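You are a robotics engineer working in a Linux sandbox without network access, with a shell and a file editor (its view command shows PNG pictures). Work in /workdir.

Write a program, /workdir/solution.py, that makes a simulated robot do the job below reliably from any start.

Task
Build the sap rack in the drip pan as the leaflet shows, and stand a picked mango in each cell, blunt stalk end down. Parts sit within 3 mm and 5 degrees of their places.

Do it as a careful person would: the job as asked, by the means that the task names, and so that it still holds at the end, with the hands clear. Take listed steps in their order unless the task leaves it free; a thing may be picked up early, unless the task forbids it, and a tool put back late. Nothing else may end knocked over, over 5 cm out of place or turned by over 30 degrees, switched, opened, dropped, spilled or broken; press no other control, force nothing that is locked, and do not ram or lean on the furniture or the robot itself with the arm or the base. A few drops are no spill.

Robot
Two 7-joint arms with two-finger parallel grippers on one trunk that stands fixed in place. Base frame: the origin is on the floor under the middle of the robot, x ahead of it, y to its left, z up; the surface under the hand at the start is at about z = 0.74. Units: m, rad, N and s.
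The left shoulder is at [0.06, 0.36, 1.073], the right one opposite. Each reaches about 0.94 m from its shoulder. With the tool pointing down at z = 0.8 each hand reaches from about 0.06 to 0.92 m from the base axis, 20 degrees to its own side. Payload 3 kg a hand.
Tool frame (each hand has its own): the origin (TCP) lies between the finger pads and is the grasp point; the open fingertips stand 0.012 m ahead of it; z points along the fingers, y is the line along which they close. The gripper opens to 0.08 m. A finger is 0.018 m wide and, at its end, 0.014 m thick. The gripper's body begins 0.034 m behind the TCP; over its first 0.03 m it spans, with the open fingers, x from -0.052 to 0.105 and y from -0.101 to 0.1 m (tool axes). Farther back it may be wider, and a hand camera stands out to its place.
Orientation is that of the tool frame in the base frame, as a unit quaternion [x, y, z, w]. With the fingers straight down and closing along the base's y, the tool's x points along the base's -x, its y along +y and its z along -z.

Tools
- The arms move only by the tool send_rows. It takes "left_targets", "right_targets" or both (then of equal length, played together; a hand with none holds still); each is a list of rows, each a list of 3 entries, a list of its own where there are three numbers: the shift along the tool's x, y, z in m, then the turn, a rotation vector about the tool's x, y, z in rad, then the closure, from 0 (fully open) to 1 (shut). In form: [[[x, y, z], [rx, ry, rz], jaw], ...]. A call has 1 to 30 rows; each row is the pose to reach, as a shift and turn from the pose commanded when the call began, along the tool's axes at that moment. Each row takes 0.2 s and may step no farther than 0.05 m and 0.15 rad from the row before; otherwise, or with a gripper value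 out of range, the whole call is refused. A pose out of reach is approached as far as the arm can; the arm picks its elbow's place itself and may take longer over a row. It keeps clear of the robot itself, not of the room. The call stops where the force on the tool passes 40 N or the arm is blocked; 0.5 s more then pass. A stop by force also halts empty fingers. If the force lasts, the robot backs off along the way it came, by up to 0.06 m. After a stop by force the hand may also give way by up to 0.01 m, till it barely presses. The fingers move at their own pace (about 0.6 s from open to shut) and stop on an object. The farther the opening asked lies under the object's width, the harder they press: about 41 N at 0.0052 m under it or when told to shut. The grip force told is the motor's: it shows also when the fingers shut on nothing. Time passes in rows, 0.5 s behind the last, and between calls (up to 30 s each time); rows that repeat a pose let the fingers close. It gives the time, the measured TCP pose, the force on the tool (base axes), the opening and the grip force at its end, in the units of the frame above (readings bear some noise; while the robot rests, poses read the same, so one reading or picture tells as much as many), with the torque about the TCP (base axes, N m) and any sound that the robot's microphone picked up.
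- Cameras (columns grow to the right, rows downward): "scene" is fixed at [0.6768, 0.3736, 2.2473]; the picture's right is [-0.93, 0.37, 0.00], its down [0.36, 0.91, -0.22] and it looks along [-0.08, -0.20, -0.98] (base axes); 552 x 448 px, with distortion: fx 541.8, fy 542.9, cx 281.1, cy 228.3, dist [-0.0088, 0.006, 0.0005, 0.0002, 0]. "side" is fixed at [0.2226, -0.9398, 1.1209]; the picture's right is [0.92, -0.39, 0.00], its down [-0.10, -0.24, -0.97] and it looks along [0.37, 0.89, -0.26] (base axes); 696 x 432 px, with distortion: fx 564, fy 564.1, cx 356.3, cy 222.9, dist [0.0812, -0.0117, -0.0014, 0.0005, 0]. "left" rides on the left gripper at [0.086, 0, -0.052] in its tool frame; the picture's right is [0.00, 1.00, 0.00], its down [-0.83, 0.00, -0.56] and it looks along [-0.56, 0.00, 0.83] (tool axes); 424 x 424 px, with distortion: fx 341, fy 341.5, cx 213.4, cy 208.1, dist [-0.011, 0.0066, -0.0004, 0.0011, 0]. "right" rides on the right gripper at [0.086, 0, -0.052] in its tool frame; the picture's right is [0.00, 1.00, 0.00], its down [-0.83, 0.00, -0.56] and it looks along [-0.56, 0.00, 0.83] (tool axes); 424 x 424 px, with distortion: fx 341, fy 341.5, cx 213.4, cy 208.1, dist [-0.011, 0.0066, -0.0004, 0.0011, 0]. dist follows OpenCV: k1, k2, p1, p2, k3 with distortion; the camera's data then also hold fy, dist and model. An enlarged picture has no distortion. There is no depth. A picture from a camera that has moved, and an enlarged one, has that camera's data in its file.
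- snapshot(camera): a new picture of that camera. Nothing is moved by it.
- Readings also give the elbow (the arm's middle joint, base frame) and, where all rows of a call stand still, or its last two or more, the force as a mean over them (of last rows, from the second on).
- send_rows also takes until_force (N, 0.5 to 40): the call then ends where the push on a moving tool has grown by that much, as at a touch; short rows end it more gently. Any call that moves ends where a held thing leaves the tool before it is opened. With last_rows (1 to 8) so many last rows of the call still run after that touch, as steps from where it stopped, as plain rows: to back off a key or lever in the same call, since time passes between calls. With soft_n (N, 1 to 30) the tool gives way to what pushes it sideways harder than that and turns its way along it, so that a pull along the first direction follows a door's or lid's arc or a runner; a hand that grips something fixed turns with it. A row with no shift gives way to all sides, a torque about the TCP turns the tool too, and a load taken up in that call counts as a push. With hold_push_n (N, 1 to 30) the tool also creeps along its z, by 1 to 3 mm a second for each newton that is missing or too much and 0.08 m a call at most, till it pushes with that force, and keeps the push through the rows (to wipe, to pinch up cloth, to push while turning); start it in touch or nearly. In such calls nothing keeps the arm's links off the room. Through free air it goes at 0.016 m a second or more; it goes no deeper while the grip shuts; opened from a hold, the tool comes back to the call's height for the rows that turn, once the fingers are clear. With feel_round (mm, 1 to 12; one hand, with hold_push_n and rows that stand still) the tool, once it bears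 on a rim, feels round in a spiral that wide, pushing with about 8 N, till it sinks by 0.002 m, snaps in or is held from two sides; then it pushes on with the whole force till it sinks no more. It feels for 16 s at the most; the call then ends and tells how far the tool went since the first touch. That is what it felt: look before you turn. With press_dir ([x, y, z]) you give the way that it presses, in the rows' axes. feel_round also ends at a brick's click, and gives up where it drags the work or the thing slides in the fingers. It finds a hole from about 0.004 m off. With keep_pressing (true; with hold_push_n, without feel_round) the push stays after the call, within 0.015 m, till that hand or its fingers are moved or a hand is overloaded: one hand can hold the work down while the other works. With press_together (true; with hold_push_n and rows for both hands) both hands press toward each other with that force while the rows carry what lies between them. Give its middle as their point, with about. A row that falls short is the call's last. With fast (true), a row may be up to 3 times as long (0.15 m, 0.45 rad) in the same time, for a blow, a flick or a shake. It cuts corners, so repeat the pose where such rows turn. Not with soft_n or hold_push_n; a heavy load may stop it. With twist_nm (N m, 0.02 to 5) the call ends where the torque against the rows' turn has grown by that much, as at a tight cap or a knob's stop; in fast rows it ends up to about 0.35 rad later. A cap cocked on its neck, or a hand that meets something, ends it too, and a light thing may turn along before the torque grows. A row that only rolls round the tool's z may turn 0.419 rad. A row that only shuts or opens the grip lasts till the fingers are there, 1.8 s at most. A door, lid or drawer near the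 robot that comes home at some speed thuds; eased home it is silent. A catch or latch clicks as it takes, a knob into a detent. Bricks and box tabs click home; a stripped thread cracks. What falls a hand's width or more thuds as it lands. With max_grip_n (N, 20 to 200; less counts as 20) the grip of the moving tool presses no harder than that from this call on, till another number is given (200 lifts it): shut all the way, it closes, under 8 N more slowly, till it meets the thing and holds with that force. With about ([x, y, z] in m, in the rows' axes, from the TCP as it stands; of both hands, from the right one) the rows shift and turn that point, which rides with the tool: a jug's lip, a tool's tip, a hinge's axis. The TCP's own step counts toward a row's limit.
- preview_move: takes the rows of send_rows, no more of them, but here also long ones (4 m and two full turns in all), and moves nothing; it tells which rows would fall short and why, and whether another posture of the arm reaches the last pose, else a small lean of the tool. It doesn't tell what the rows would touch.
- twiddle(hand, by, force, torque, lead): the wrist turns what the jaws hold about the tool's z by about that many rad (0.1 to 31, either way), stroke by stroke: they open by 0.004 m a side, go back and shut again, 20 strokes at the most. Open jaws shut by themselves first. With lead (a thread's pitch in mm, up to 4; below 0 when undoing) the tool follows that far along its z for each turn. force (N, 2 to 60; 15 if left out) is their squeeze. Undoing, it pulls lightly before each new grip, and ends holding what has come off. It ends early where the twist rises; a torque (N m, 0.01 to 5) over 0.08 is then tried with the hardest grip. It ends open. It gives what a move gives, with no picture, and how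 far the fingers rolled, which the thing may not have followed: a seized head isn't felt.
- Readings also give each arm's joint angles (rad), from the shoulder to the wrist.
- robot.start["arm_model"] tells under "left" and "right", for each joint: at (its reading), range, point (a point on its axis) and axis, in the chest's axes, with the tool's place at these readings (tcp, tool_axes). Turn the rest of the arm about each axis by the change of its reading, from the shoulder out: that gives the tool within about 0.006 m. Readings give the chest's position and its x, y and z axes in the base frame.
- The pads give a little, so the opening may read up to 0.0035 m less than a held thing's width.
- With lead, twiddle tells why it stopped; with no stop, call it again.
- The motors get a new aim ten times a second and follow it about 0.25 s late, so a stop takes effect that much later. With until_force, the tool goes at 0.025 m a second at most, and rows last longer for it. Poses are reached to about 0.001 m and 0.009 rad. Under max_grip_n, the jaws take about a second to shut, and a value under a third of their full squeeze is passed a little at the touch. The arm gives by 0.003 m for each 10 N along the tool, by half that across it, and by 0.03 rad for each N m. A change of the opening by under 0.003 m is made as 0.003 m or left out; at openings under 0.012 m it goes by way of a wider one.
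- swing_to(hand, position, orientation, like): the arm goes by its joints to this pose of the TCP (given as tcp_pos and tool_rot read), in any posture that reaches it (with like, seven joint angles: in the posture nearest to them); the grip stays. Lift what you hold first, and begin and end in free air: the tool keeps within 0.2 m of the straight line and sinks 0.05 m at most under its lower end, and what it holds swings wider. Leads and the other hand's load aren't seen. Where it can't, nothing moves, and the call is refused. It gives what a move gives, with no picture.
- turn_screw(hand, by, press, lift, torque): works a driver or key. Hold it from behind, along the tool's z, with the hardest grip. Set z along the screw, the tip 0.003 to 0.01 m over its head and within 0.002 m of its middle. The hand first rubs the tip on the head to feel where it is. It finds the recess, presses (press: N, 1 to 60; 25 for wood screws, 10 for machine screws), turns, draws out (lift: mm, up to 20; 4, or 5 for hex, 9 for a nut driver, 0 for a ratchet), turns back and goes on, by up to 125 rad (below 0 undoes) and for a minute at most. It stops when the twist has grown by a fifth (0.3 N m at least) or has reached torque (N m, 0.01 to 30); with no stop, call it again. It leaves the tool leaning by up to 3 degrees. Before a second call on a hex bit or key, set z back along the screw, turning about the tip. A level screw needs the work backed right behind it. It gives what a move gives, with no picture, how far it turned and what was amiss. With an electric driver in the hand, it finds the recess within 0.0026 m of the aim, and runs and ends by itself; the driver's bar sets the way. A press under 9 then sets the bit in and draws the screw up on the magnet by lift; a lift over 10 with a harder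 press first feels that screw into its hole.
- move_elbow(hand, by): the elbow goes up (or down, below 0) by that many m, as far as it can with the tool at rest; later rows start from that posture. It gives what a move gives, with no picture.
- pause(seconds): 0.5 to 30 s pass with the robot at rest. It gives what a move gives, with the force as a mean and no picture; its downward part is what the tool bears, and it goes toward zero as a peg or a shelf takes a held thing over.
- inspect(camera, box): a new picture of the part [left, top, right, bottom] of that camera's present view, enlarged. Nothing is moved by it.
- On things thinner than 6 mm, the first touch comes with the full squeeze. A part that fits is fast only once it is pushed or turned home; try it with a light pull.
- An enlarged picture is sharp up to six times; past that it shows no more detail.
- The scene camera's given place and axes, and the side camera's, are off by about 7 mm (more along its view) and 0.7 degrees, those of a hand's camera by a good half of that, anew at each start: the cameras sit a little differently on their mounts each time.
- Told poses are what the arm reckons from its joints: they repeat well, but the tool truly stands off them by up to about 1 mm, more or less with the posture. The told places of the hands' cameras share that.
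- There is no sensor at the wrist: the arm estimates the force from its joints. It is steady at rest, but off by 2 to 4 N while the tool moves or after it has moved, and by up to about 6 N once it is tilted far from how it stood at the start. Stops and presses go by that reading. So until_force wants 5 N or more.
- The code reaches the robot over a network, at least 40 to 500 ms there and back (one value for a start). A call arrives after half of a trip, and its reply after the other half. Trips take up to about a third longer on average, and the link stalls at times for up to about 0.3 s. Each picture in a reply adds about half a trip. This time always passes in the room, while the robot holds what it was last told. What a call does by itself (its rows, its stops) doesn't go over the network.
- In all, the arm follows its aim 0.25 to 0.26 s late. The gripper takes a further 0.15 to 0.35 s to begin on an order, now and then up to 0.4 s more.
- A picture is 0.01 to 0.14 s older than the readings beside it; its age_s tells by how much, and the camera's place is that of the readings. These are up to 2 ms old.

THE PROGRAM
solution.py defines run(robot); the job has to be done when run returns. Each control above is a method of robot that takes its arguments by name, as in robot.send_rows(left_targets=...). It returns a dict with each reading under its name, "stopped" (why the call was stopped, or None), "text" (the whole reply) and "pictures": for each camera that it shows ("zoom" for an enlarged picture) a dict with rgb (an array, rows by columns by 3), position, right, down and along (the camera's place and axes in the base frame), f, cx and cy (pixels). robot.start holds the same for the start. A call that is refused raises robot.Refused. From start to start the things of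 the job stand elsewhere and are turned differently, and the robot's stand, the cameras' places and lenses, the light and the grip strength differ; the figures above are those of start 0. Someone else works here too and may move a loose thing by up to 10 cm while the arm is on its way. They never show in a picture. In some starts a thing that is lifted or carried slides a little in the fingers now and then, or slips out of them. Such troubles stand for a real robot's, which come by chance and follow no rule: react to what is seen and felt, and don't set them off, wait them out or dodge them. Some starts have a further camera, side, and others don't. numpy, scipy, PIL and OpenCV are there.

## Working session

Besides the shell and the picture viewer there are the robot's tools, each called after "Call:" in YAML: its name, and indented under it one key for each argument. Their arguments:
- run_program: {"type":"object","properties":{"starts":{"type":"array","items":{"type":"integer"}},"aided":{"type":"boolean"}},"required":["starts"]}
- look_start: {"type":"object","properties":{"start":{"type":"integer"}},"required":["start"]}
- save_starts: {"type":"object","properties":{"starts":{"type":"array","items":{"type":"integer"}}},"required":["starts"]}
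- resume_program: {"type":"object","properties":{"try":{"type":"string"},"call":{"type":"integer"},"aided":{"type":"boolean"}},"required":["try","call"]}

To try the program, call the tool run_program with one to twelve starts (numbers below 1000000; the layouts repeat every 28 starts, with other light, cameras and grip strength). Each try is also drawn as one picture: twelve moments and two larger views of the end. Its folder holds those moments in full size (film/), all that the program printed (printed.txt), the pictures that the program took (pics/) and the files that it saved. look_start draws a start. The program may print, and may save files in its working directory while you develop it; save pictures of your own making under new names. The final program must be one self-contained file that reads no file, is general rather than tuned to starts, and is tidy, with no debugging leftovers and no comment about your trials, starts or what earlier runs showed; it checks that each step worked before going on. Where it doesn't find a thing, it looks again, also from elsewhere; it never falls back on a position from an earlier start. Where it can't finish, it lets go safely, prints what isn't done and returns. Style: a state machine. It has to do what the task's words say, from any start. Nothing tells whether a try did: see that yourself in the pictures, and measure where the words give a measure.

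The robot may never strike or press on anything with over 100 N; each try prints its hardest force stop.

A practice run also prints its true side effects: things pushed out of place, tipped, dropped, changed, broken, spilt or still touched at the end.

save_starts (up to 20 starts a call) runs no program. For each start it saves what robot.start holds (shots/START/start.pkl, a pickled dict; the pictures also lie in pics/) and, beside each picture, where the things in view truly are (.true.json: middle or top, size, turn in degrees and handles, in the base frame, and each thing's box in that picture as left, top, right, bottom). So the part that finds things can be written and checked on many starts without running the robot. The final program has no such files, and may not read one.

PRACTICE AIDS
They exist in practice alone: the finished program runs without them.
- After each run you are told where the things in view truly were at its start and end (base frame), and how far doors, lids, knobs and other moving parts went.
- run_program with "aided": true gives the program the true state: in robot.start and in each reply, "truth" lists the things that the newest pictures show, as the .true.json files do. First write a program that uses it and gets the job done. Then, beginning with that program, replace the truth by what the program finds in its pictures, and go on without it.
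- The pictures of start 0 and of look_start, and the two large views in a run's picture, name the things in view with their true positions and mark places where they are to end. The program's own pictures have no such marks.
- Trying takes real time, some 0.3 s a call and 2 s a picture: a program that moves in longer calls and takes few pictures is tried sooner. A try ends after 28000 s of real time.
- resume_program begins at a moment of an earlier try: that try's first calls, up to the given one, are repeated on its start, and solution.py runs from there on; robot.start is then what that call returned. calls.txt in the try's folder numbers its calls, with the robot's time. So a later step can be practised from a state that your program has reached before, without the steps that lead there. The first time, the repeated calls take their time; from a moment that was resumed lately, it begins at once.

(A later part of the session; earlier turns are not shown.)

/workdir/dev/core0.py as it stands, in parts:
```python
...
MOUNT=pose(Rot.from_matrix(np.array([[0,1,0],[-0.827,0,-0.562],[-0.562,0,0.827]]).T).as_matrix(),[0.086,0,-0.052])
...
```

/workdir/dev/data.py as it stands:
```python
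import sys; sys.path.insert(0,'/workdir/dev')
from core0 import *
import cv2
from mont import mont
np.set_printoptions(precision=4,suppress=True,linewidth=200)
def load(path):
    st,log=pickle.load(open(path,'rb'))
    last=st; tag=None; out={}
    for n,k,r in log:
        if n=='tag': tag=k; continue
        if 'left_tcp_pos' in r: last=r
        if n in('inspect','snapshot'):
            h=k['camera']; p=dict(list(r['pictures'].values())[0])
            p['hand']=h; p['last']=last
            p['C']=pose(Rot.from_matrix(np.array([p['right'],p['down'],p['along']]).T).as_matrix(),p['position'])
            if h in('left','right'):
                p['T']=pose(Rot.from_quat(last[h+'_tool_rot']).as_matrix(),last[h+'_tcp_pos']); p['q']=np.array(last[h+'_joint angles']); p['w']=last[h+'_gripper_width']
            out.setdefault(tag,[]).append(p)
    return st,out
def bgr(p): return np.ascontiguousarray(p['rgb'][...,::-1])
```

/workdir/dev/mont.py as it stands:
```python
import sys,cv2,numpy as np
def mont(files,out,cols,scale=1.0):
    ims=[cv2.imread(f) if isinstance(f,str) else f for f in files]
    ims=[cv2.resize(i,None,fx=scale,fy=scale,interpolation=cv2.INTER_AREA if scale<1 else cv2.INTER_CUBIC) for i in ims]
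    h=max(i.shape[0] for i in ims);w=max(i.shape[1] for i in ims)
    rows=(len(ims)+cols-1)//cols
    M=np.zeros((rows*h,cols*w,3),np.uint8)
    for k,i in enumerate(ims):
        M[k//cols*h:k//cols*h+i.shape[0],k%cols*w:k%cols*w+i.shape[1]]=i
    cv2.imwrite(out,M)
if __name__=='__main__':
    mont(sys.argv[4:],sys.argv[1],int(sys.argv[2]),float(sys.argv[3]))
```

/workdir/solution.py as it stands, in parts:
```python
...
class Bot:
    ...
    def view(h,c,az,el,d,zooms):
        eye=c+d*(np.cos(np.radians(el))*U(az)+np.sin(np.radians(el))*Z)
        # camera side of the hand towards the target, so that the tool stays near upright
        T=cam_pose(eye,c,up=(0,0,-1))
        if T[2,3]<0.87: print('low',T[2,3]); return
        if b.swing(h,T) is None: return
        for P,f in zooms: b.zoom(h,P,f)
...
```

View /workdir/dev/m.png

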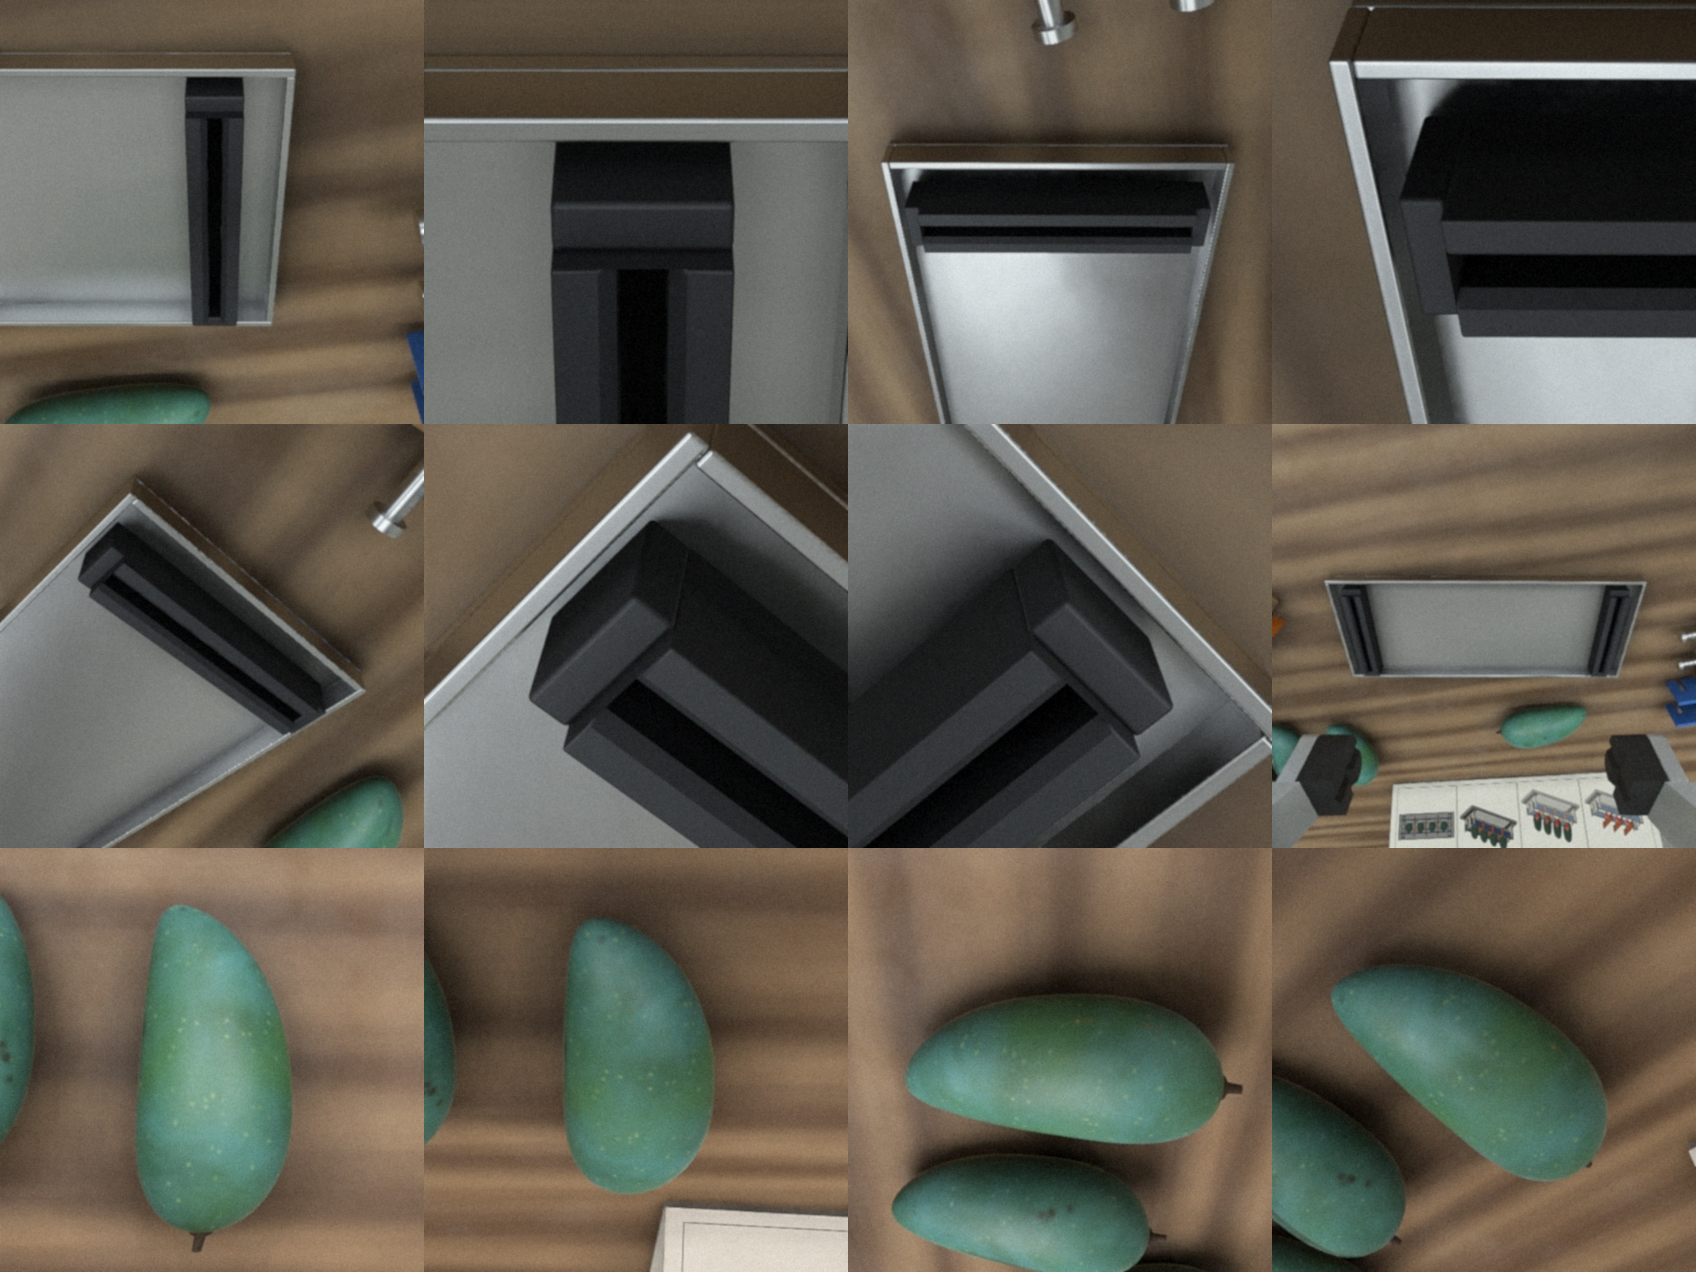

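```bash
cd /workdir; cat > dev/t2.py <<'E'
from data import *
H=np.zeros((500,700,3)); N=np.zeros((500,700))
for s in range(20):
    d=pickle.load(open(f'shots/{s}/start.pkl','rb'))
    o=''
    for h in ('left','right','scene'):
        im=cv2.GaussianBlur(d['pictures'][h]['rgb'].astype(np.float32),(0,0),1.0)
        L=np.log(im+8)
        a=L[...,0]-L[...,1]; b=L[...,2]-L[...,1]
        m=(a-b>np.percentile(a-b,40))&(a-b<np.percentile(a-b,85))
        a0,b0=np.median(a[m]),np.median(b[m])
        o+=' %s %.2f %.2f g%3d |'%(h,a0,b0,np.median(im[...,1][m]))
        if h!='scene':
            x=np.clip(((a-a0)*300+400).astype(int),0,699); y=np.clip((250-(b-b0)*200).astype(int),0,499)
            np.add.at(H,(y,x),im); np.add.at(N,(y,x),1)
    if s<12: print(s,o)
I=(H/np.maximum(N,1)[...,None])*np.clip(np.log1p(N)/3,0,1)[...,None]*1.6+(N==0)[...,None]*0
I=np.clip(I,0,255).astype(np.uint8)[...,::-1].copy()
for v in np.arange(-1.2,1.01,0.2):
    cv2.line(I,(int(v*300+400),0),(int(v*300+400),499),(60,60,60)); cv2.putText(I,'%.1f'%v,(int(v*300+400),495),0,0.35,(255,255,255))
    cv2.line(I,(0,int(250-v*200)),(699,int(250-v*200)),(60,60,60)); cv2.putText(I,'%.1f'%v,(0,int(250-v*200)),0,0.35,(255,255,255))
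cv2.imwrite('dev/m.png',I)
E
PYTHONPATH=dev python3 dev/t2.py
```

```text
Traceback (most recent call last):
  File "/workdir/dev/t2.py", line 1, in <module>
    from data import *
  File "/workdir/dev/data.py", line 3, in <module>
    import cv2
ModuleNotFoundError: No module named 'cv2'
```

View /workdir/dev/m.png

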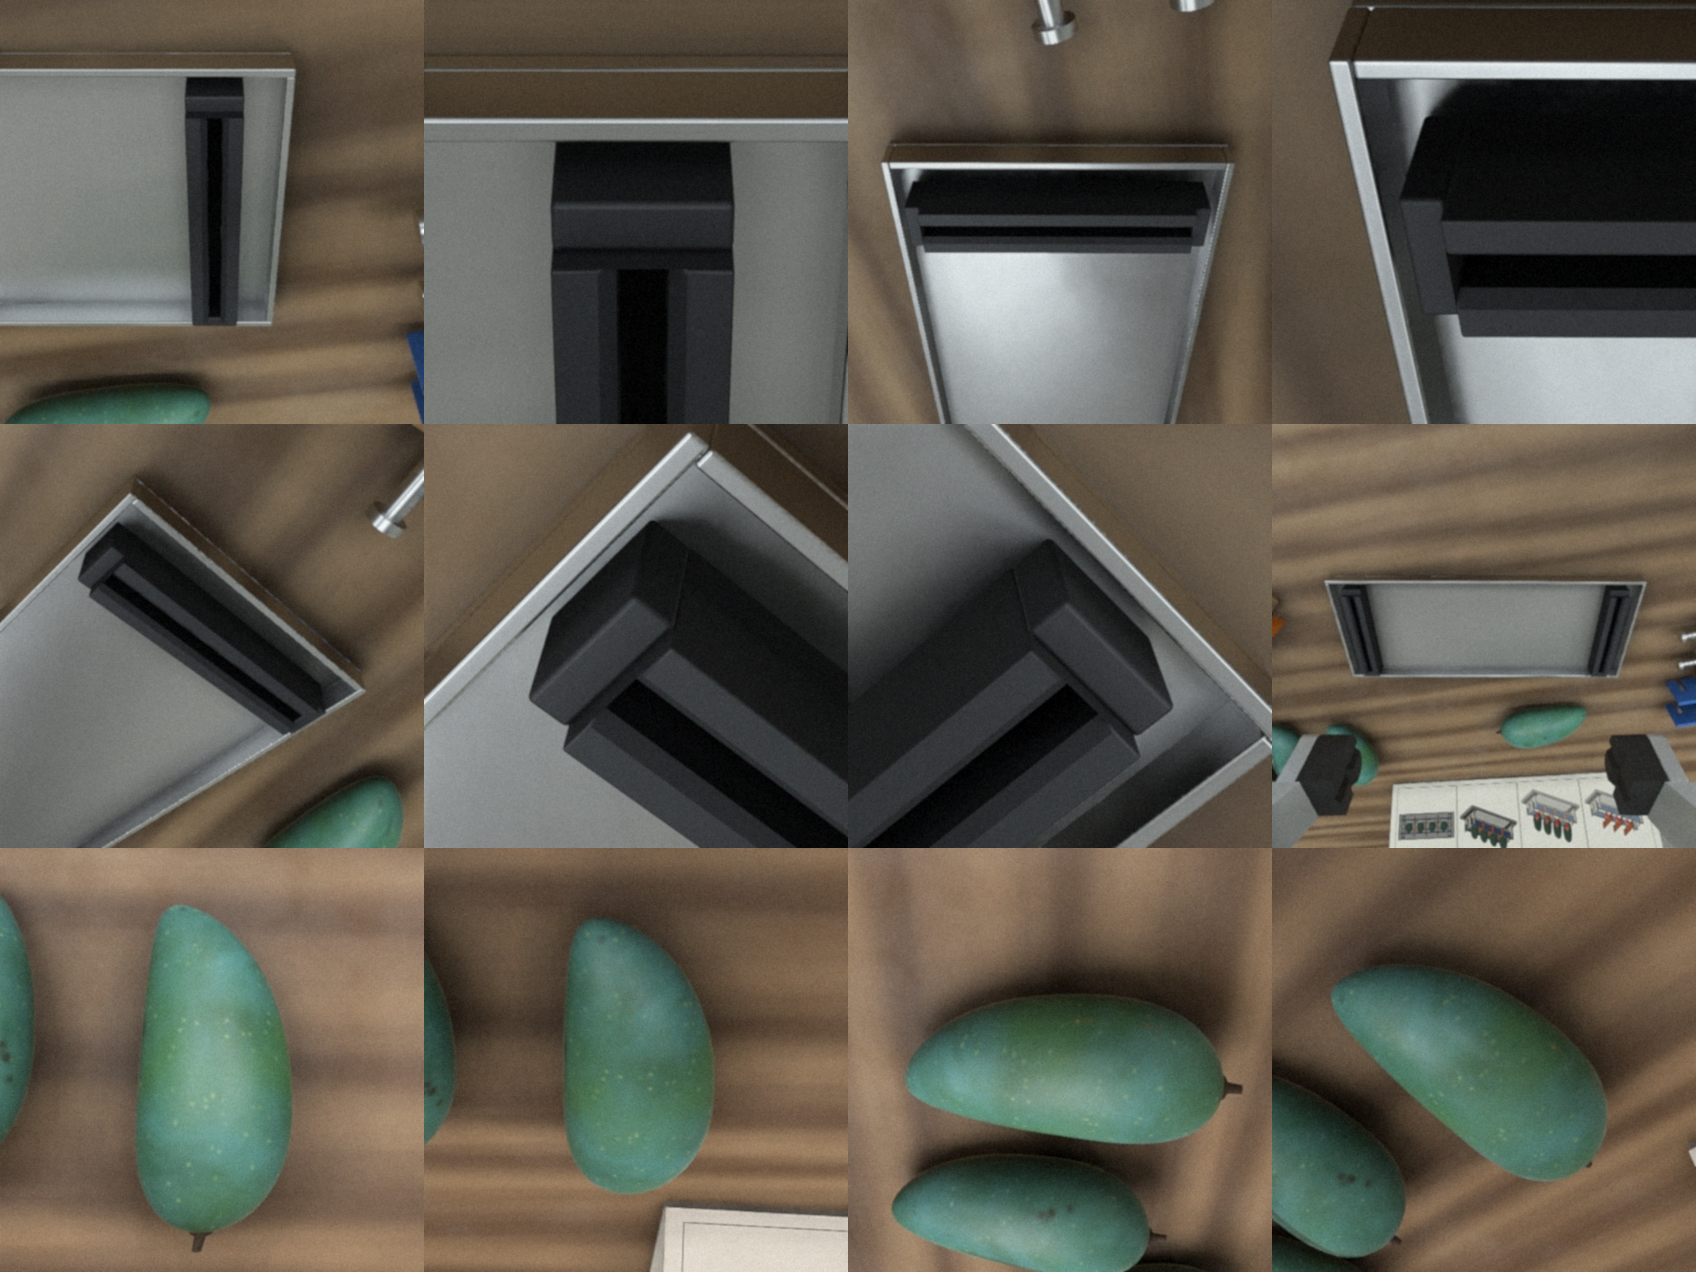

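```bash
cd /workdir; rm dev/m.png; python3 dev/t2.py
```

```text
0  left 0.14 -0.20 g 89 | right 0.19 -0.21 g 89 | scene -0.15 0.01 g117 |
1  left 0.19 -0.23 g 84 | right 0.19 -0.24 g 96 | scene 0.16 -0.16 g100 |
2  left 0.20 -0.21 g 91 | right 0.20 -0.24 g 76 | scene 0.11 -0.11 g 91 |
3  left 0.14 -0.19 g 94 | right 0.15 -0.19 g 91 | scene 0.13 -0.16 g 94 |
4  left 0.13 -0.19 g118 | right 0.19 -0.22 g 95 | scene 0.10 -0.15 g 97 |
5  left 0.18 -0.23 g 96 | right 0.19 -0.22 g 90 | scene 0.20 -0.20 g 85 |
6  left 0.19 -0.22 g103 | right 0.17 -0.20 g 74 | scene 0.15 -0.19 g 88 |
7  left 0.20 -0.23 g 82 | right 0.16 -0.21 g 87 | scene 0.16 -0.16 g 81 |
8  left 0.19 -0.22 g 94 | right 0.17 -0.21 g 93 | scene 0.17 -0.19 g 91 |
9  left 0.17 -0.22 g 90 | right 0.14 -0.21 g 84 | scene 0.12 -0.17 g 94 |
10  left 0.20 -0.22 g 88 | right 0.17 -0.21 g 85 | scene 0.16 -0.15 g 94 |
11  left 0.18 -0.21 g 89 | right 0.17 -0.18 g 88 | scene 0.19 -0.19 g100 |
```

View /workdir/dev/m.png

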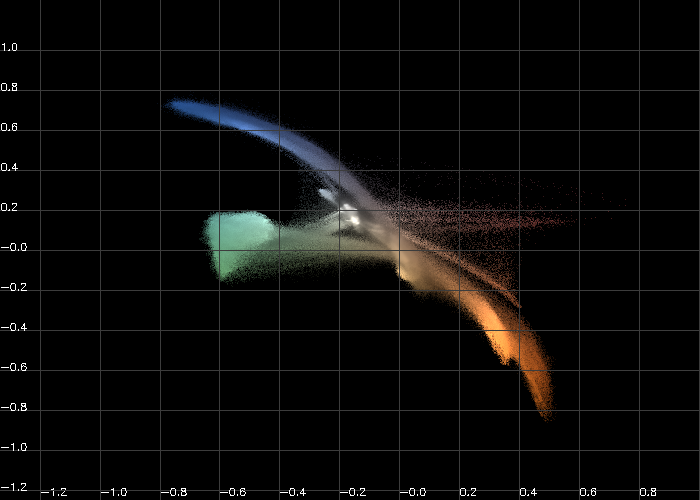

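```bash
cd /workdir; cat > dev/vis0.py <<'E'
import cv2, numpy as np
from scipy.spatial.transform import Rotation
MM=1e-3
def pose(R=np.eye(3),p=(0,0,0)):
    T=np.eye(4); T[:3,:3]=R; T[:3,3]=p; return T
def inv(T): return pose(T[:3,:3].T,-T[:3,:3].T@T[:3,3])
def twist(x): return pose(Rotation.from_rotvec(x[3:]).as_matrix(),x[:3])
def untwist(T): return np.r_[T[:3,3],Rotation.from_matrix(T[:3,:3]).as_rotvec()]
def apply(T,P): return P@T[:3,:3].T+T[:3,3]
def unit(v): return v/np.maximum(np.linalg.norm(v,axis=-1,keepdims=True),1e-12)
def flat(x,y,z,yaw): return twist(np.array([x,y,z,0,0,yaw]))
def ramp(v,lo,hi): return np.clip((v-lo)/(hi-lo),0,1)

def prism(profile,y0,y1):
    """edges (start,end,n1,n2) of an anticlockwise x-z profile extruded along y"""
    pts=np.array(profile,float); d=unit(np.roll(pts,-1,0)-pts)
    out=[]
    for i,(x,z) in enumerate(pts):
        x1,z1=pts[(i+1)%len(pts)]; n=(d[i,1],0,-d[i,0])
        out+=[[(x,y0,z),(x1,y0,z1),n,(0,-1,0)],[(x,y1,z),(x1,y1,z1),n,(0,1,0)]]
        if d[i-1,0]*d[i,1]-d[i-1,1]*d[i,0]>0.5:
            out.append([(x,y0,z),(x,y1,z),n,(d[i-1,1],0,-d[i-1,0])])
    return np.array(out,float)
def box_edges(x0,x1,y0,y1,z0,z1): return prism([(x0,z0),(x1,z0),(x1,z1),(x0,z1)],y0,y1)

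class Shape:
    def __init__(s,colour,edges,blocks,counts=None,gap=2.5):
        s.colour=colour; e=np.array(edges,float); s.edges=e
        L=np.linalg.norm(e[:,1]-e[:,0],axis=1)
        s.counts=np.clip((L/gap).round().astype(int),1,60) if counts is None else counts
        k=np.repeat(np.arange(len(e)),s.counts); f=np.concatenate([(np.arange(c)+0.5)/c for c in s.counts])
        s.k=k
        s.P=(e[k,0]+f[:,None]*(e[k,1]-e[k,0]))*MM; s.t=unit(e[k,1]-e[k,0]); s.n1=e[k,2]; s.n2=e[k,3]
        s.blocks=np.array(blocks,float).reshape(-1,3,2)*MM
    def outline(s,eye):
        v=unit(eye-s.P); a=(s.n1*v).sum(1); b=(s.n2*v).sum(1)
        i=np.flatnonzero(np.maximum(a,b)>0.0)
        return s.P[i],s.t[i],(s.n1+s.n2)[i],(np.minimum(a,b)<=0.0)[i],i

def slotted(colour,half,height,top,bottom,thick=5,counts=None):
    prof=[(-half,0)]; cuts=[]
    for x,w,d,c in sorted(bottom):
        prof+=[(x-w/2-c,0),(x-w/2,c),(x-w/2,d),(x+w/2,d),(x+w/2,c),(x+w/2+c,0)]; cuts.append((x-w/2,x+w/2,d,height))
    prof+=[(half,0),(half,height)]
    for x,w,d,c in sorted(top,reverse=True):
        h=height
        prof+=[(x+w/2+c,h),(x+w/2,h-c),(x+w/2,h-d),(x-w/2,h-d),(x-w/2,h-c),(x-w/2-c,h)]; cuts.append((x-w/2,x+w/2,0,h-d))
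    prof.append((-half,height))
    blocks=[]; x=-half
    for a,b,z0,z1 in sorted(cuts):
        blocks+=[(x,a,-thick/2,thick/2,0,height),(a,b,-thick/2,thick/2,z0,z1)]; x=b
    blocks.append((x,half,-thick/2,thick/2,0,height))
    return Shape(colour,prism(prof,-thick/2,thick/2),blocks,counts)

def hidden(P,eye,T,blocks,skin=0.15*MM,start=2.2*MM):
    Ti=inv(T); p=apply(Ti,P); d=apply(Ti,eye)-p; L=np.linalg.norm(d,axis=1,keepdims=True); d=d/L
    d=np.where(abs(d)<1e-9,1e-9,d)[:,None]
    a=(blocks[None,:,:,0]+skin-p[:,None])/d; b=(blocks[None,:,:,1]-skin-p[:,None])/d
    near=np.minimum(a,b).max(2); far=np.maximum(a,b).min(2)
    return ((far>np.maximum(near,start))&(near<L)).any(1)

class View:
    def __init__(s,pic,C,cast):
        s.rgb=pic['rgb'].astype(np.float32); s.f=pic['f']; s.c=np.array([pic['cx'],pic['cy']]); s.C=C
        s.soft=cv2.GaussianBlur(s.rgb,(0,0),0.8)
        L=np.log(s.soft+8); a=L[...,0]-L[...,1]-cast[0]; b=L[...,2]-L[...,1]-cast[1]
        warm=(a-b)/2; green=-(a+b)/2; lum=s.soft.mean(2)
        neutral=ramp(warm,0.15,0.09)*ramp(warm,-0.2,-0.12)*ramp(green,0.14,0.08)
        s.maps=dict(orange=ramp(warm,0.32,0.44),blue=ramp(warm,-0.1,-0.26)*ramp(green,0.16,0.08),green=ramp(green,0.08,0.17),
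                    pale=neutral*ramp(lum,50,70),dark=neutral*ramp(lum,75,50),any=np.ones_like(lum))
    def project(s,P):
        q=apply(inv(s.C),P); return q[...,:2]/q[...,2:]*s.f+s.c,q[...,2]
def lookup(im,uv):
    sh=uv.shape[:-1]; m=uv.reshape(sh[0],-1,2).astype(np.float32)
    return cv2.remap(im,m,None,cv2.INTER_LINEAR,borderMode=cv2.BORDER_REPLICATE).reshape(sh+im.shape[2:])

def seen(shape,T,view,others):
    eye=view.C[:3,3]
    P,t,o,sil,idx=shape.outline(apply(inv(T),eye)); W=apply(T,P)
    uv,z=view.project(W); h,w=view.rgb.shape[:2]
    ok=(z>0.02)&(uv>3).all(1)&(uv[:,0]<w-4)&(uv[:,1]<h-4)
    for sh,To in [(shape,T)]+others:
        if ok.any() and len(sh.blocks): ok[ok]&=~hidden(W[ok],eye,To,sh.blocks)
    P,t,o,sil,idx,uv,z=[a[ok] for a in (P,t,o,sil,idx,uv,z)]
    tt=view.project(apply(T,P+1e-4*t))[0]-uv; fore=np.linalg.norm(tt,axis=1)/(1e-4*view.f/z); tt=unit(tt)
    n=np.stack([tt[:,1],-tt[:,0]],1); n*=np.where(((view.project(apply(T,P+1e-4*o))[0]-uv)*n).sum(1)<0,-1,1)[:,None]
    ok=fore>0.15
    return [a[ok] for a in (P,uv,n,sil,idx,z,fore)]

def match(shape,T,view,others,reach):
    P,uv,n,sil,idx,z,fore=seen(shape,T,view,others)
    if not len(P): return None
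    r=np.maximum(reach*view.f/z,1.5); R=int(min(np.ceil(r.max()*1.5),60))+3
    d=np.arange(-R,R+1.); t=np.stack([-n[:,1],n[:,0]],1)
    pts=uv[:,None]+d[None,:,None]*n[:,None]
    prof=sum(lookup(view.soft,pts+k*t[:,None]) for k in (-1.5,0,1.5))/3
    g=np.linalg.norm(np.gradient(prof,axis=1),axis=2)
    c=lookup(view.maps[shape.colour],pts)
    inner=np.roll(c,2,1); outer=np.roll(c,-2,1)
    ev=np.where(sil[:,None],inner*(1-0.5*outer),inner*outer*0.7) if shape.colour!='any' else 1
    peak=(g>=np.roll(g,1,1))&(g>np.roll(g,-1,1))&(g>2.0); peak[:,:2]=peak[:,-2:]=False
    sc=peak*g/(g+10)*(0.1+ev)*np.exp(-0.5*(d/r[:,None])**2)
    j=np.clip(sc.argmax(1),1,len(d)-2); i=np.arange(len(P))
    a,b,c=g[i,j-1],g[i,j],g[i,j+1]
    off=d[j]+np.clip(0.5*(a-c)/np.minimum(a-2*b+c,-1e-6),-.5,.5)
    w=(sc[i,j]>0.02)*b/(b+10)*(0.1+(ev[i,j] if shape.colour!='any' else 1))*np.sqrt(fore)
    return dict(P=P,idx=idx,n=n,u=uv+off[:,None]*n,w=w,z=z,off=off)

def contrast(shape,Ts,T0,view,others,step=1.5*MM):
    """colour contrast across the outline, for shifts Ts (n,3) of pose T0"""
    P,uv,n,sil,idx,z,fore=seen(shape,T0,view,others)
    if sil.sum()<3: return np.zeros(len(Ts)),0
    k=np.flatnonzero(sil); k=k[::max(1,len(k)//120)]
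    uv=view.project(apply(T0,P[k])[None]+Ts[:,None])[0]; o=n[k]*np.maximum(step*view.f/z[k],1.5)[:,None]
    m=view.maps[shape.colour]
    return (lookup(m,uv-o)-lookup(m,uv+o))@fore[k],fore[k].sum()

def draw(view,bodies,scale=1):
    im=cv2.resize(view.rgb[...,::-1].astype(np.uint8),None,fx=scale,fy=scale,interpolation=cv2.INTER_CUBIC)
    for i,(sh,T) in enumerate(bodies):
        P,uv,n,sil,idx,z,fore=seen(sh,T,view,bodies[:i]+bodies[i+1:])
        for u,s_ in zip((uv+0.5)*scale-0.5,sil): cv2.circle(im,(int(u[0]*8),int(u[1]*8)),8,(0,255,0) if s_ else (0,255,255),-1,cv2.LINE_AA,3)
    return im
E
cat > dev/geo0.py <<'E'
from vis0 import *
G0=dict(ph=52,pH=95,dx=16,dw=9,dd=57,dc=2,sx=33.5,sw=6.2,sd=18,sc=2, vh=52,vH=36,vx=33.5,vw=6.2,vd=18,vc=1.5,
        rh=152,rH=36,rx=137,rw=6.2,rd=18,rc=1.5,tx=68.5,tw=6.2,td=18,tc=1.5,th=5,
        kx=137,kg=3.1,ko=9.5,kc=2,kH=26,kl=53,el=59,eH=22,fl=2.5,wH=16,wt=2.5,pl=165,pw=66)
def shapes(g,old=None):
    C=lambda n: old[n].counts if old else None
    S={}
    S['plate']=slotted('pale',g['ph'],g['pH'],[(s*g['dx'],g['dw'],g['dd'],g['dc']) for s in(-1,1)]+[(s*g['sx'],g['sw'],g['sd'],g['sc']) for s in(-1,1)],[],g['th'],C('plate'))
    S['div']=slotted('orange',g['vh'],g['vH'],[],[(s*g['vx'],g['vw'],g['vd'],g['vc']) for s in(-1,1)],g['th'],C('div'))
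    S['rail']=slotted('blue',g['rh'],g['rH'],[(s*g['tx'],g['tw'],g['td'],g['tc']) for s in(-1,0,1)],[(s*g['rx'],g['rw'],g['rd'],g['rc']) for s in(-1,1)],g['th'],C('rail'))
    E=[];B=[]
    for x in (-g['kx'],g['kx']):
        a,o,c,H,f=g['kg'],g['ko'],g['kc'],g['kH'],g['fl']
        E.append(prism([(x+a,f),(x+o,f),(x+o,H),(x+a+c,H),(x+a,H-c)],-g['kl'],g['kl']))
        E.append(prism([(x-o,f),(x-a,f),(x-a,H-c),(x-a-c,H),(x-o,H)],-g['kl'],g['kl']))
        B+=[(x+a,x+o,-g['kl'],g['kl'],f,H),(x-o,x-a,-g['kl'],g['kl'],f,H)]
        for b in ((x-o,x+o,g['kl'],g['el'],f,g['eH']),(x-o,x+o,-g['el'],-g['kl'],f,g['eH'])): E.append(box_edges(*b)); B.append(b)
    S['sock']=Shape('dark',np.concatenate(E),B,C('sock'))
    l,w,t,H=g['pl'],g['pw'],g['wt'],g['wH']
    B=[(-l,l,w-t,w,0,H),(-l,l,-w,-w+t,0,H),(l-t,l,-w,w,0,H),(-l,-l+t,-w,w,0,H)]
    E=np.concatenate([box_edges(*b) for b in B]); E=E[(E[:,2:,2]>0.5).any(1)]; E=E[np.linalg.norm(E[:,1]-E[:,0],axis=1)>20]
    S['rim']=Shape('pale',E,B,C('rim'))
    return S
E
cat > dev/b1.py <<'E'
from data import *
from geo0 import *
st,D=load('runs/004_start0/log.pkl')
S=shapes(G0)
r=np.radians
def chain(c,yaw,offs,z): return [flat(c[0]+o*np.cos(r(yaw+90)),c[1]+o*np.sin(r(yaw+90)),z,r(yaw)) for o in offs]
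st_=chain((0.476,-0.318),34.8,(-0.084,-0.042,0,0.042,0.084),0.748)
bodies=[('plate',st_[0]),('plate',st_[1]),('div',st_[2]),('div',st_[3]),('div',st_[4])]+[('rail',T) for T in chain((0.629,0.364),-87.7,(0.021,0.063),0.748)]+[('sock',flat(.527,.002,.74,r(78))),('rim',flat(.527,.002,.74,r(78)))]
ims=[]
for p in [D['plates'][0],D['plates'][3],D['dividers'][0],D['right_roll'][2],D['rails'][0],D['rails'][1],D['pan'][4],D['pan'][6]]:
    v=View(p,p['C'],(0,0)); ims.append(draw(v,[(S[n],T) for n,T in bodies]))
mont(ims,'dev/m.png',4)
E
python3 dev/b1.py
```

```text
(no output)
```

View /workdir/dev/m.png

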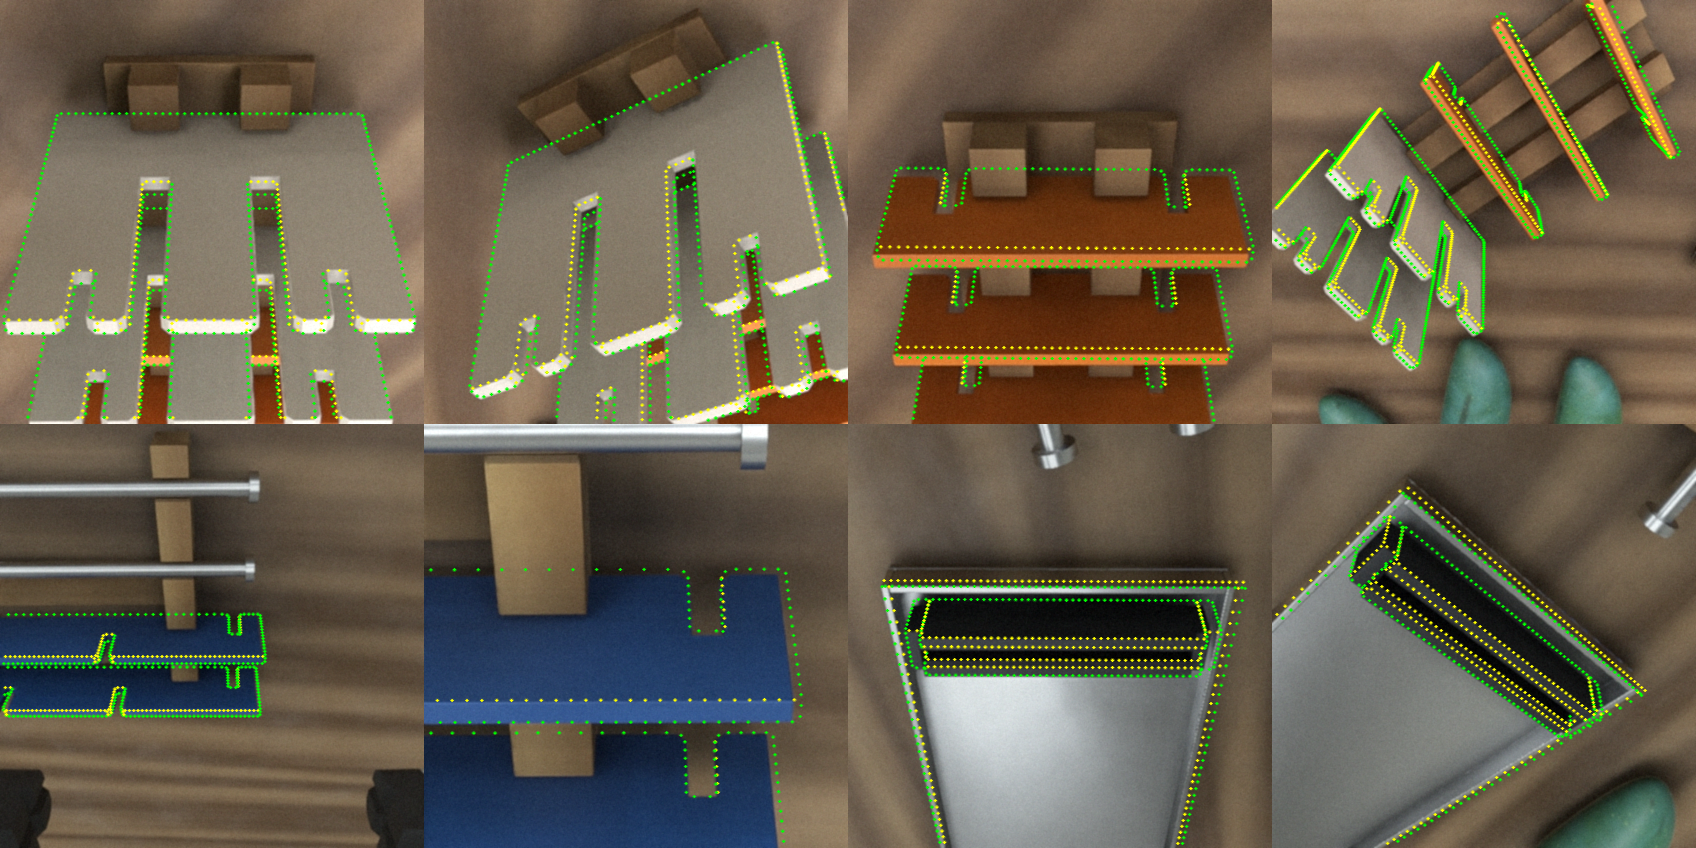

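```bash
cd /workdir; cat > dev/b2.py <<'E'
from data import *
from geo0 import *
import sys,time
st,D=load('runs/004_start0/log.pkl')
MODE=sys.argv[1]
r=np.radians
def chain(c,yaw,offs,z): return [flat(c[0]+o*np.cos(r(yaw+90)),c[1]+o*np.sin(r(yaw+90)),z,r(yaw)) for o in offs]
st_=chain((0.476,-0.318),34.8,(-0.084,-0.042,0,0.042,0.084),0.748)
B0=st_+chain((0.629,0.364),-87.7,(0.021,0.063),0.748)+[flat(.527,.002,.74,r(78))]
items=[('plate',0),('plate',1),('div',2),('div',3),('div',4),('rail',5),('rail',6),('sock',7),('rim',7)]
pics=D['plates']+D['dividers']+D['right_roll']+D['left_roll']+D['rails']+D['pan']
stations=[]
for p in pics:
    for i,q in enumerate(stations):
        if q['hand']==p['hand'] and np.abs(q['C']-p['C']).max()<0.002: p['s']=i;break
    else: p['s']=len(stations); stations.append(p)
g=dict(G0); g.update(dd=60,pw=65,pl=164)
keys=list(g); nb=len(B0); ns=len(stations)
x=np.r_[[g[k] for k in keys],np.zeros(6*nb+12+6*ns+1)]
ng=len(keys); x0=x.copy()
sig=np.r_[np.full(ng,3.),np.tile([3e-3,3e-3,3e-4,0.02,0.002,0.02],nb-1),[3e-3,3e-3,3e-4,0.001,0.001,0.02],np.tile([4e-3]*3+[0.01]*3,2),np.tile([7e-4]*3+[0.002]*3,ns),1]
for k in('ph','pH','vh','vH','rh','rH'): sig[keys.index(k)]=0.1
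S0=shapes(g)
def unpack(x,geo=True):
    S=shapes(dict(zip(keys,x[:ng])),S0) if geo else None
    B=[B0[i]@twist(x[ng+6*i:ng+6*i+6]) for i in range(nb)]; o=ng+6*nb
    M={'left':twist(x[o:o+6]),'right':twist(x[o+6:o+12])}; o+=12
    C=[(q['C']@inv(MOUNT) if MODE=='cam' else q['T'])@twist(x[o+6*i:o+6*i+6])@MOUNT@M[q['hand']] for i,q in enumerate(stations)]
    return S,B,C,M
V=[View(p,p['C'],(0,0)) for p in pics]; c0=[v.c.copy() for v in V]
def setviews(C,x):
    for v,p,c in zip(V,pics,c0): v.C=C[p['s']]; v.c=c+x[-1]
def resid(x,ms,S=None,only=None):
    S1,B,C,M=unpack(x,S is None); S=S or S1; setviews(C,x)
    return [((V[vi].project(apply(B[b],S[n].P[m['idx']]))[0]-m['u'])*m['n']).sum(1) if only is None or only(vi,n,b) else None for vi,n,b,m in ms]
for it,reach in enumerate([3,3,2,2,1.5,1,1,0.7,0.7,0.5]):
    S,B,C,M=unpack(x); setviews(C,x); ms=[]
    for vi,v in enumerate(V):
        for n,b in items:
            m=match(S[n],B[b],v,[(S[n2],B[b2]) for n2,b2 in items if (n2,b2)!=(n,b)],reach*MM)
            if m: ms.append((vi,n,b,m))
    for inner in range(2):
        S=unpack(x)[0]
        R=resid(x,ms,S); r0=np.concatenate(R); scale=np.concatenate([np.maximum(reach*MM*V[vi].f/m['z']*0.35,0.5) for vi,n,b,m in ms])
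        w=np.concatenate([m['w'] for *_,m in ms])/(1+(r0/scale)**2)**2
        if inner==0:
          J=np.zeros((len(r0),len(x)),np.float32); o=ng+6*nb+12
          for j in range(len(x)):
            e=1e-3 if j<ng or j==len(x)-1 else 1e-6; y=x.copy(); y[j]+=e
            only=(lambda vi,n,b: pics[vi]['s']==(j-o)//6) if o<=j<len(x)-1 else (lambda vi,n,b: b==(j-ng)//6) if ng<=j<ng+6*nb else None
            J[:,j]=np.concatenate([np.zeros(len(a)) if b is None else (b-a)/e for a,b in zip(R,resid(y,ms,None if j<ng else S,only))])
          J=J.astype(float)
        s2=sig.copy()
        if it<2: s2[:ng]=0.1
        H=J.T@(J*w[:,None])+np.diag(1/s2**2); x=x-np.linalg.solve(H,J.T@(w*r0)+(x-x0)/s2**2)
    print(it,len(r0),np.median(abs(r0)),w.sum(),flush=True)
S,B,C,M=unpack(x); setviews(C,x)
print({k:round(float(v),2) for k,v in zip(keys,x)},'pix',x[-1])
for b in B: print(b[:3,3],np.degrees(Rotation.from_matrix(b[:3,:3]).as_euler('xyz')))
print({h:untwist(m) for h,m in M.items()})
K=x[ng+6*nb+12:-1].reshape(-1,6)
for h in M: print(h,'station rms',np.sqrt((K[[q['hand']==h for q in stations]]**2).mean(0))*1e3)
pickle.dump((dict(zip(keys,x)),B,C,M,[(q['hand'],q['T'],q['C'],q['q']) for q in stations]),open('dev/bundle_%s.pkl'%MODE,'wb'))
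bodies=[(S[n],B[b]) for n,b in items]
sel=[D['plates'][1],D['plates'][3],D['dividers'][1],D['rails'][7],D['pan'][3],D['pan'][5],D['pan'][7],D['pan'][6]]
mont([draw(V[[id(q) for q in pics].index(id(p))],bodies) for p in sel],'dev/m_%s.png'%MODE,4)
E
export OMP_NUM_THREADS=1; (time python3 dev/b2.py cam > dev/o1.txt) 2>&1 | grep real & python3 dev/b2.py tcp > dev/o2.txt; wait; tail -13 dev/o1.txt; tail -13 dev/o2.txt
```

```text
real	0m16.715s
0 40206 1.0176894669618854 11312.305687492024
1 40734 0.48045594730488295 13981.46527110698
2 40965 0.3979467972191619 13775.460927053511
3 41090 0.3491816170510821 14236.042725763804
4 41146 0.32632643354361435 13551.405124253633
0 40189 1.0528799230648755 11066.642736851096
1 40861 0.4970232950446346 14068.361650815565
2 41012 0.3997485543296643 13663.748844925514
3 41060 0.36508597476206506 14088.377481772497
4 41160 0.33318998385922305 13484.871552801062Traceback (most recent call last):
  File "/workdir/dev/b2.py", line 37, in <module>
    S,B,C,M=unpack(x); setviews(C,x); ms=[]
            ~~~~~~^^^
  File "/workdir/dev/b2.py", line 25, in unpack
    S=shapes(dict(zip(keys,x[:ng])),S0) if geo else None
      ~~~~~~^^^^^^^^^^^^^^^^^^^^^^^^^^^
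  File "/workdir/dev/geo0.py", line 18, in shapes
    S['sock']=Shape('dark',np.concatenate(E),B,C('sock'))
              ~~~~~^^^^^^^^^^^^^^^^^^^^^^^^^^^^^^^^^^^^^^
  File "/workdir/dev/vis0.py", line 31, in __init__
    k=np.repeat(np.arange(len(e)),s.counts); f=np.concatenate([(np.arange(c)+0.5)/c for c in s.counts])
    return _wrapfunc(a, 'repeat', repeats, axis=axis)
    return bound(*args, **kwds)
ValueError: operands could not be broadcast together with shape (100,) (108,)
```

View /workdir/dev/m_cam.png

```text
The path /workdir/dev/m_cam.png does not exist. Please provide a valid path.
```

```bash
cd /workdir; python3 - <<'E'
import re
s=open('dev/vis0.py').read()
s=s.replace("for x,w,d,c in sorted(bottom):\n        prof+=[(x-w/2-c,0),(x-w/2,c),(x-w/2,d),(x+w/2,d),(x+w/2,c),","for x,w,d,c,e in sorted(bottom):\n        prof+=[(x-w/2-c,0),(x-w/2,e),(x-w/2,d),(x+w/2,d),(x+w/2,e),")
s=s.replace("for x,w,d,c in sorted(top","for x,w,d,c,e in sorted(top").replace("h-c)","h-e)").replace("d[i,0]>0.5","d[i,0]>0.0")
open('dev/vis0.py','w').write(s)
s=open('dev/geo0.py').read()
for k in 'dsvrt': s=s.replace("g['%sc'])"%k,"g['%sc'],g['%se'])"%(k,k))
s=s.replace("th=5,","th=5,de=2,se=2,ve=1.5,re=1.5,te=1.5,ke=3,").replace("H-c)","H-g['ke'])")
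open('dev/geo0.py','w').write(s)
s=open('dev/b2.py').read()
s=s.replace("    print(it,len","    print(it,len").replace("(x-x0)/s2**2)\n","(x-x0)/s2**2); x[:ng]=np.maximum(x[:ng],0.4)\n")
open('dev/b2.py','w').write(s)
E
export OMP_NUM_THREADS=1; python3 dev/b2.py cam > dev/o1.txt & python3 dev/b2.py tcp > dev/o2.txt; wait; tail -13 dev/o1.txt; tail -13 dev/o2.txt
```

```text
9 40544 0.318186655446852 10779.758594453873
{'ph': 52.14, 'pH': 95.07, 'dx': 17.07, 'dw': 9.14, 'dd': 59.9, 'dc': 1.93, 'sx': 34.66, 'sw': 5.93, 'sd': 18.11, 'sc': 1.93, 'vh': 52.07, 'vH': 35.82, 'vx': 34.65, 'vw': 6.11, 'vd': 18.11, 'vc': 2.31, 'rh': 151.9, 'rH': 35.94, 'rx': 138.06, 'rw': 6.07, 'rd': 18.28, 'rc': 2.23, 'tx': 69.0, 'tw': 6.08, 'td': 18.33, 'tc': 1.67, 'th': 5.01, 'de': 2.05, 'se': 2.06, 've': 1.66, 're': 1.73, 'te': 2.41, 'ke': 1.51, 'kx': 138.13, 'kg': 2.84, 'ko': 9.99, 'kc': 0.81, 'kH': 25.26, 'kl': 53.39, 'el': 58.83, 'eH': 21.13, 'fl': 3.92, 'wH': 15.79, 'wt': 2.27, 'pl': 164.79, 'pw': 65.74} pix -0.2953546484354342
[ 0.5242 -0.3879  0.7483] [-0.1207  0.0911 35.1472]
[ 0.5    -0.3534  0.7482] [-0.1288  0.0677 35.1825]
[ 0.4757 -0.319   0.7481] [-0.2462  0.049  35.1582]
[ 0.4515 -0.2845  0.7481] [-0.2416  0.0499 35.2081]
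[ 0.4272 -0.25    0.748 ] [-0.1874  0.0429 35.2028]
[0.6495 0.3653 0.7479] [  0.3884  -0.0368 -87.6529]
[0.6916 0.367  0.7477] [  0.6301  -0.0309 -87.6464]
[0.526  0.0019 0.74  ] [-0.0493  0.0056 77.9909]
{'left': array([ 0.0006, -0.0012, -0.0067,  0.0004,  0.0007,  0.0024]), 'right': array([-0.0006, -0.0002, -0.0013,  0.0039,  0.0034,  0.002 ])}
left station rms [0.3123 0.2624 0.3177 0.5889 0.8159 0.7247]
right station rms [0.2577 0.2893 0.4355 0.8124 0.9066 0.7592]
9 40567 0.32069970245050505 10846.81297581502
{'ph': 52.12, 'pH': 95.03, 'dx': 17.07, 'dw': 9.14, 'dd': 59.87, 'dc': 1.93, 'sx': 34.64, 'sw': 5.93, 'sd': 18.11, 'sc': 1.93, 'vh': 52.04, 'vH': 35.82, 'vx': 34.63, 'vw': 6.11, 'vd': 18.12, 'vc': 2.28, 'rh': 151.91, 'rH': 35.92, 'rx': 138.08, 'rw': 6.07, 'rd': 18.27, 'rc': 2.2, 'tx': 69.01, 'tw': 6.08, 'td': 18.32, 'tc': 1.66, 'th': 5.01, 'de': 2.05, 'se': 2.06, 've': 1.69, 're': 1.79, 'te': 2.41, 'ke': 1.85, 'kx': 137.97, 'kg': 2.83, 'ko': 9.93, 'kc': 1.02, 'kH': 25.9, 'kl': 53.22, 'el': 58.76, 'eH': 21.31, 'fl': 4.22, 'wH': 16.12, 'wt': 2.29, 'pl': 164.59, 'pw': 65.75} pix -0.2982860552941398
[ 0.5245 -0.3867  0.7481] [-0.0186 -0.004  35.0926]
[ 0.5003 -0.3523  0.7481] [-0.025  -0.0064 35.1305]
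[ 0.476  -0.3179  0.748 ] [-0.1319  0.0066 35.1289]
[ 0.4518 -0.2834  0.7481] [-0.1369  0.0078 35.1655]
[ 0.4276 -0.2489  0.7481] [-0.0678  0.0011 35.1612]
[0.6507 0.3653 0.748 ] [  0.4761  -0.0106 -87.7835]
[0.6928 0.367  0.748 ] [  0.721    0.0105 -87.7719]
[0.5265 0.0025 0.74  ] [ 0.0108 -0.0241 77.9536]
{'left': array([ 0.0013, -0.0017, -0.0074, -0.0015, -0.0014,  0.0022]), 'right': array([-0.0006, -0.0005, -0.0011,  0.0046,  0.0028,  0.0019])}
left station rms [0.5472 0.2645 0.2774 0.7652 0.9257 1.0527]
right station rms [0.1884 0.1606 0.1648 0.5521 0.6012 1.5895]
```

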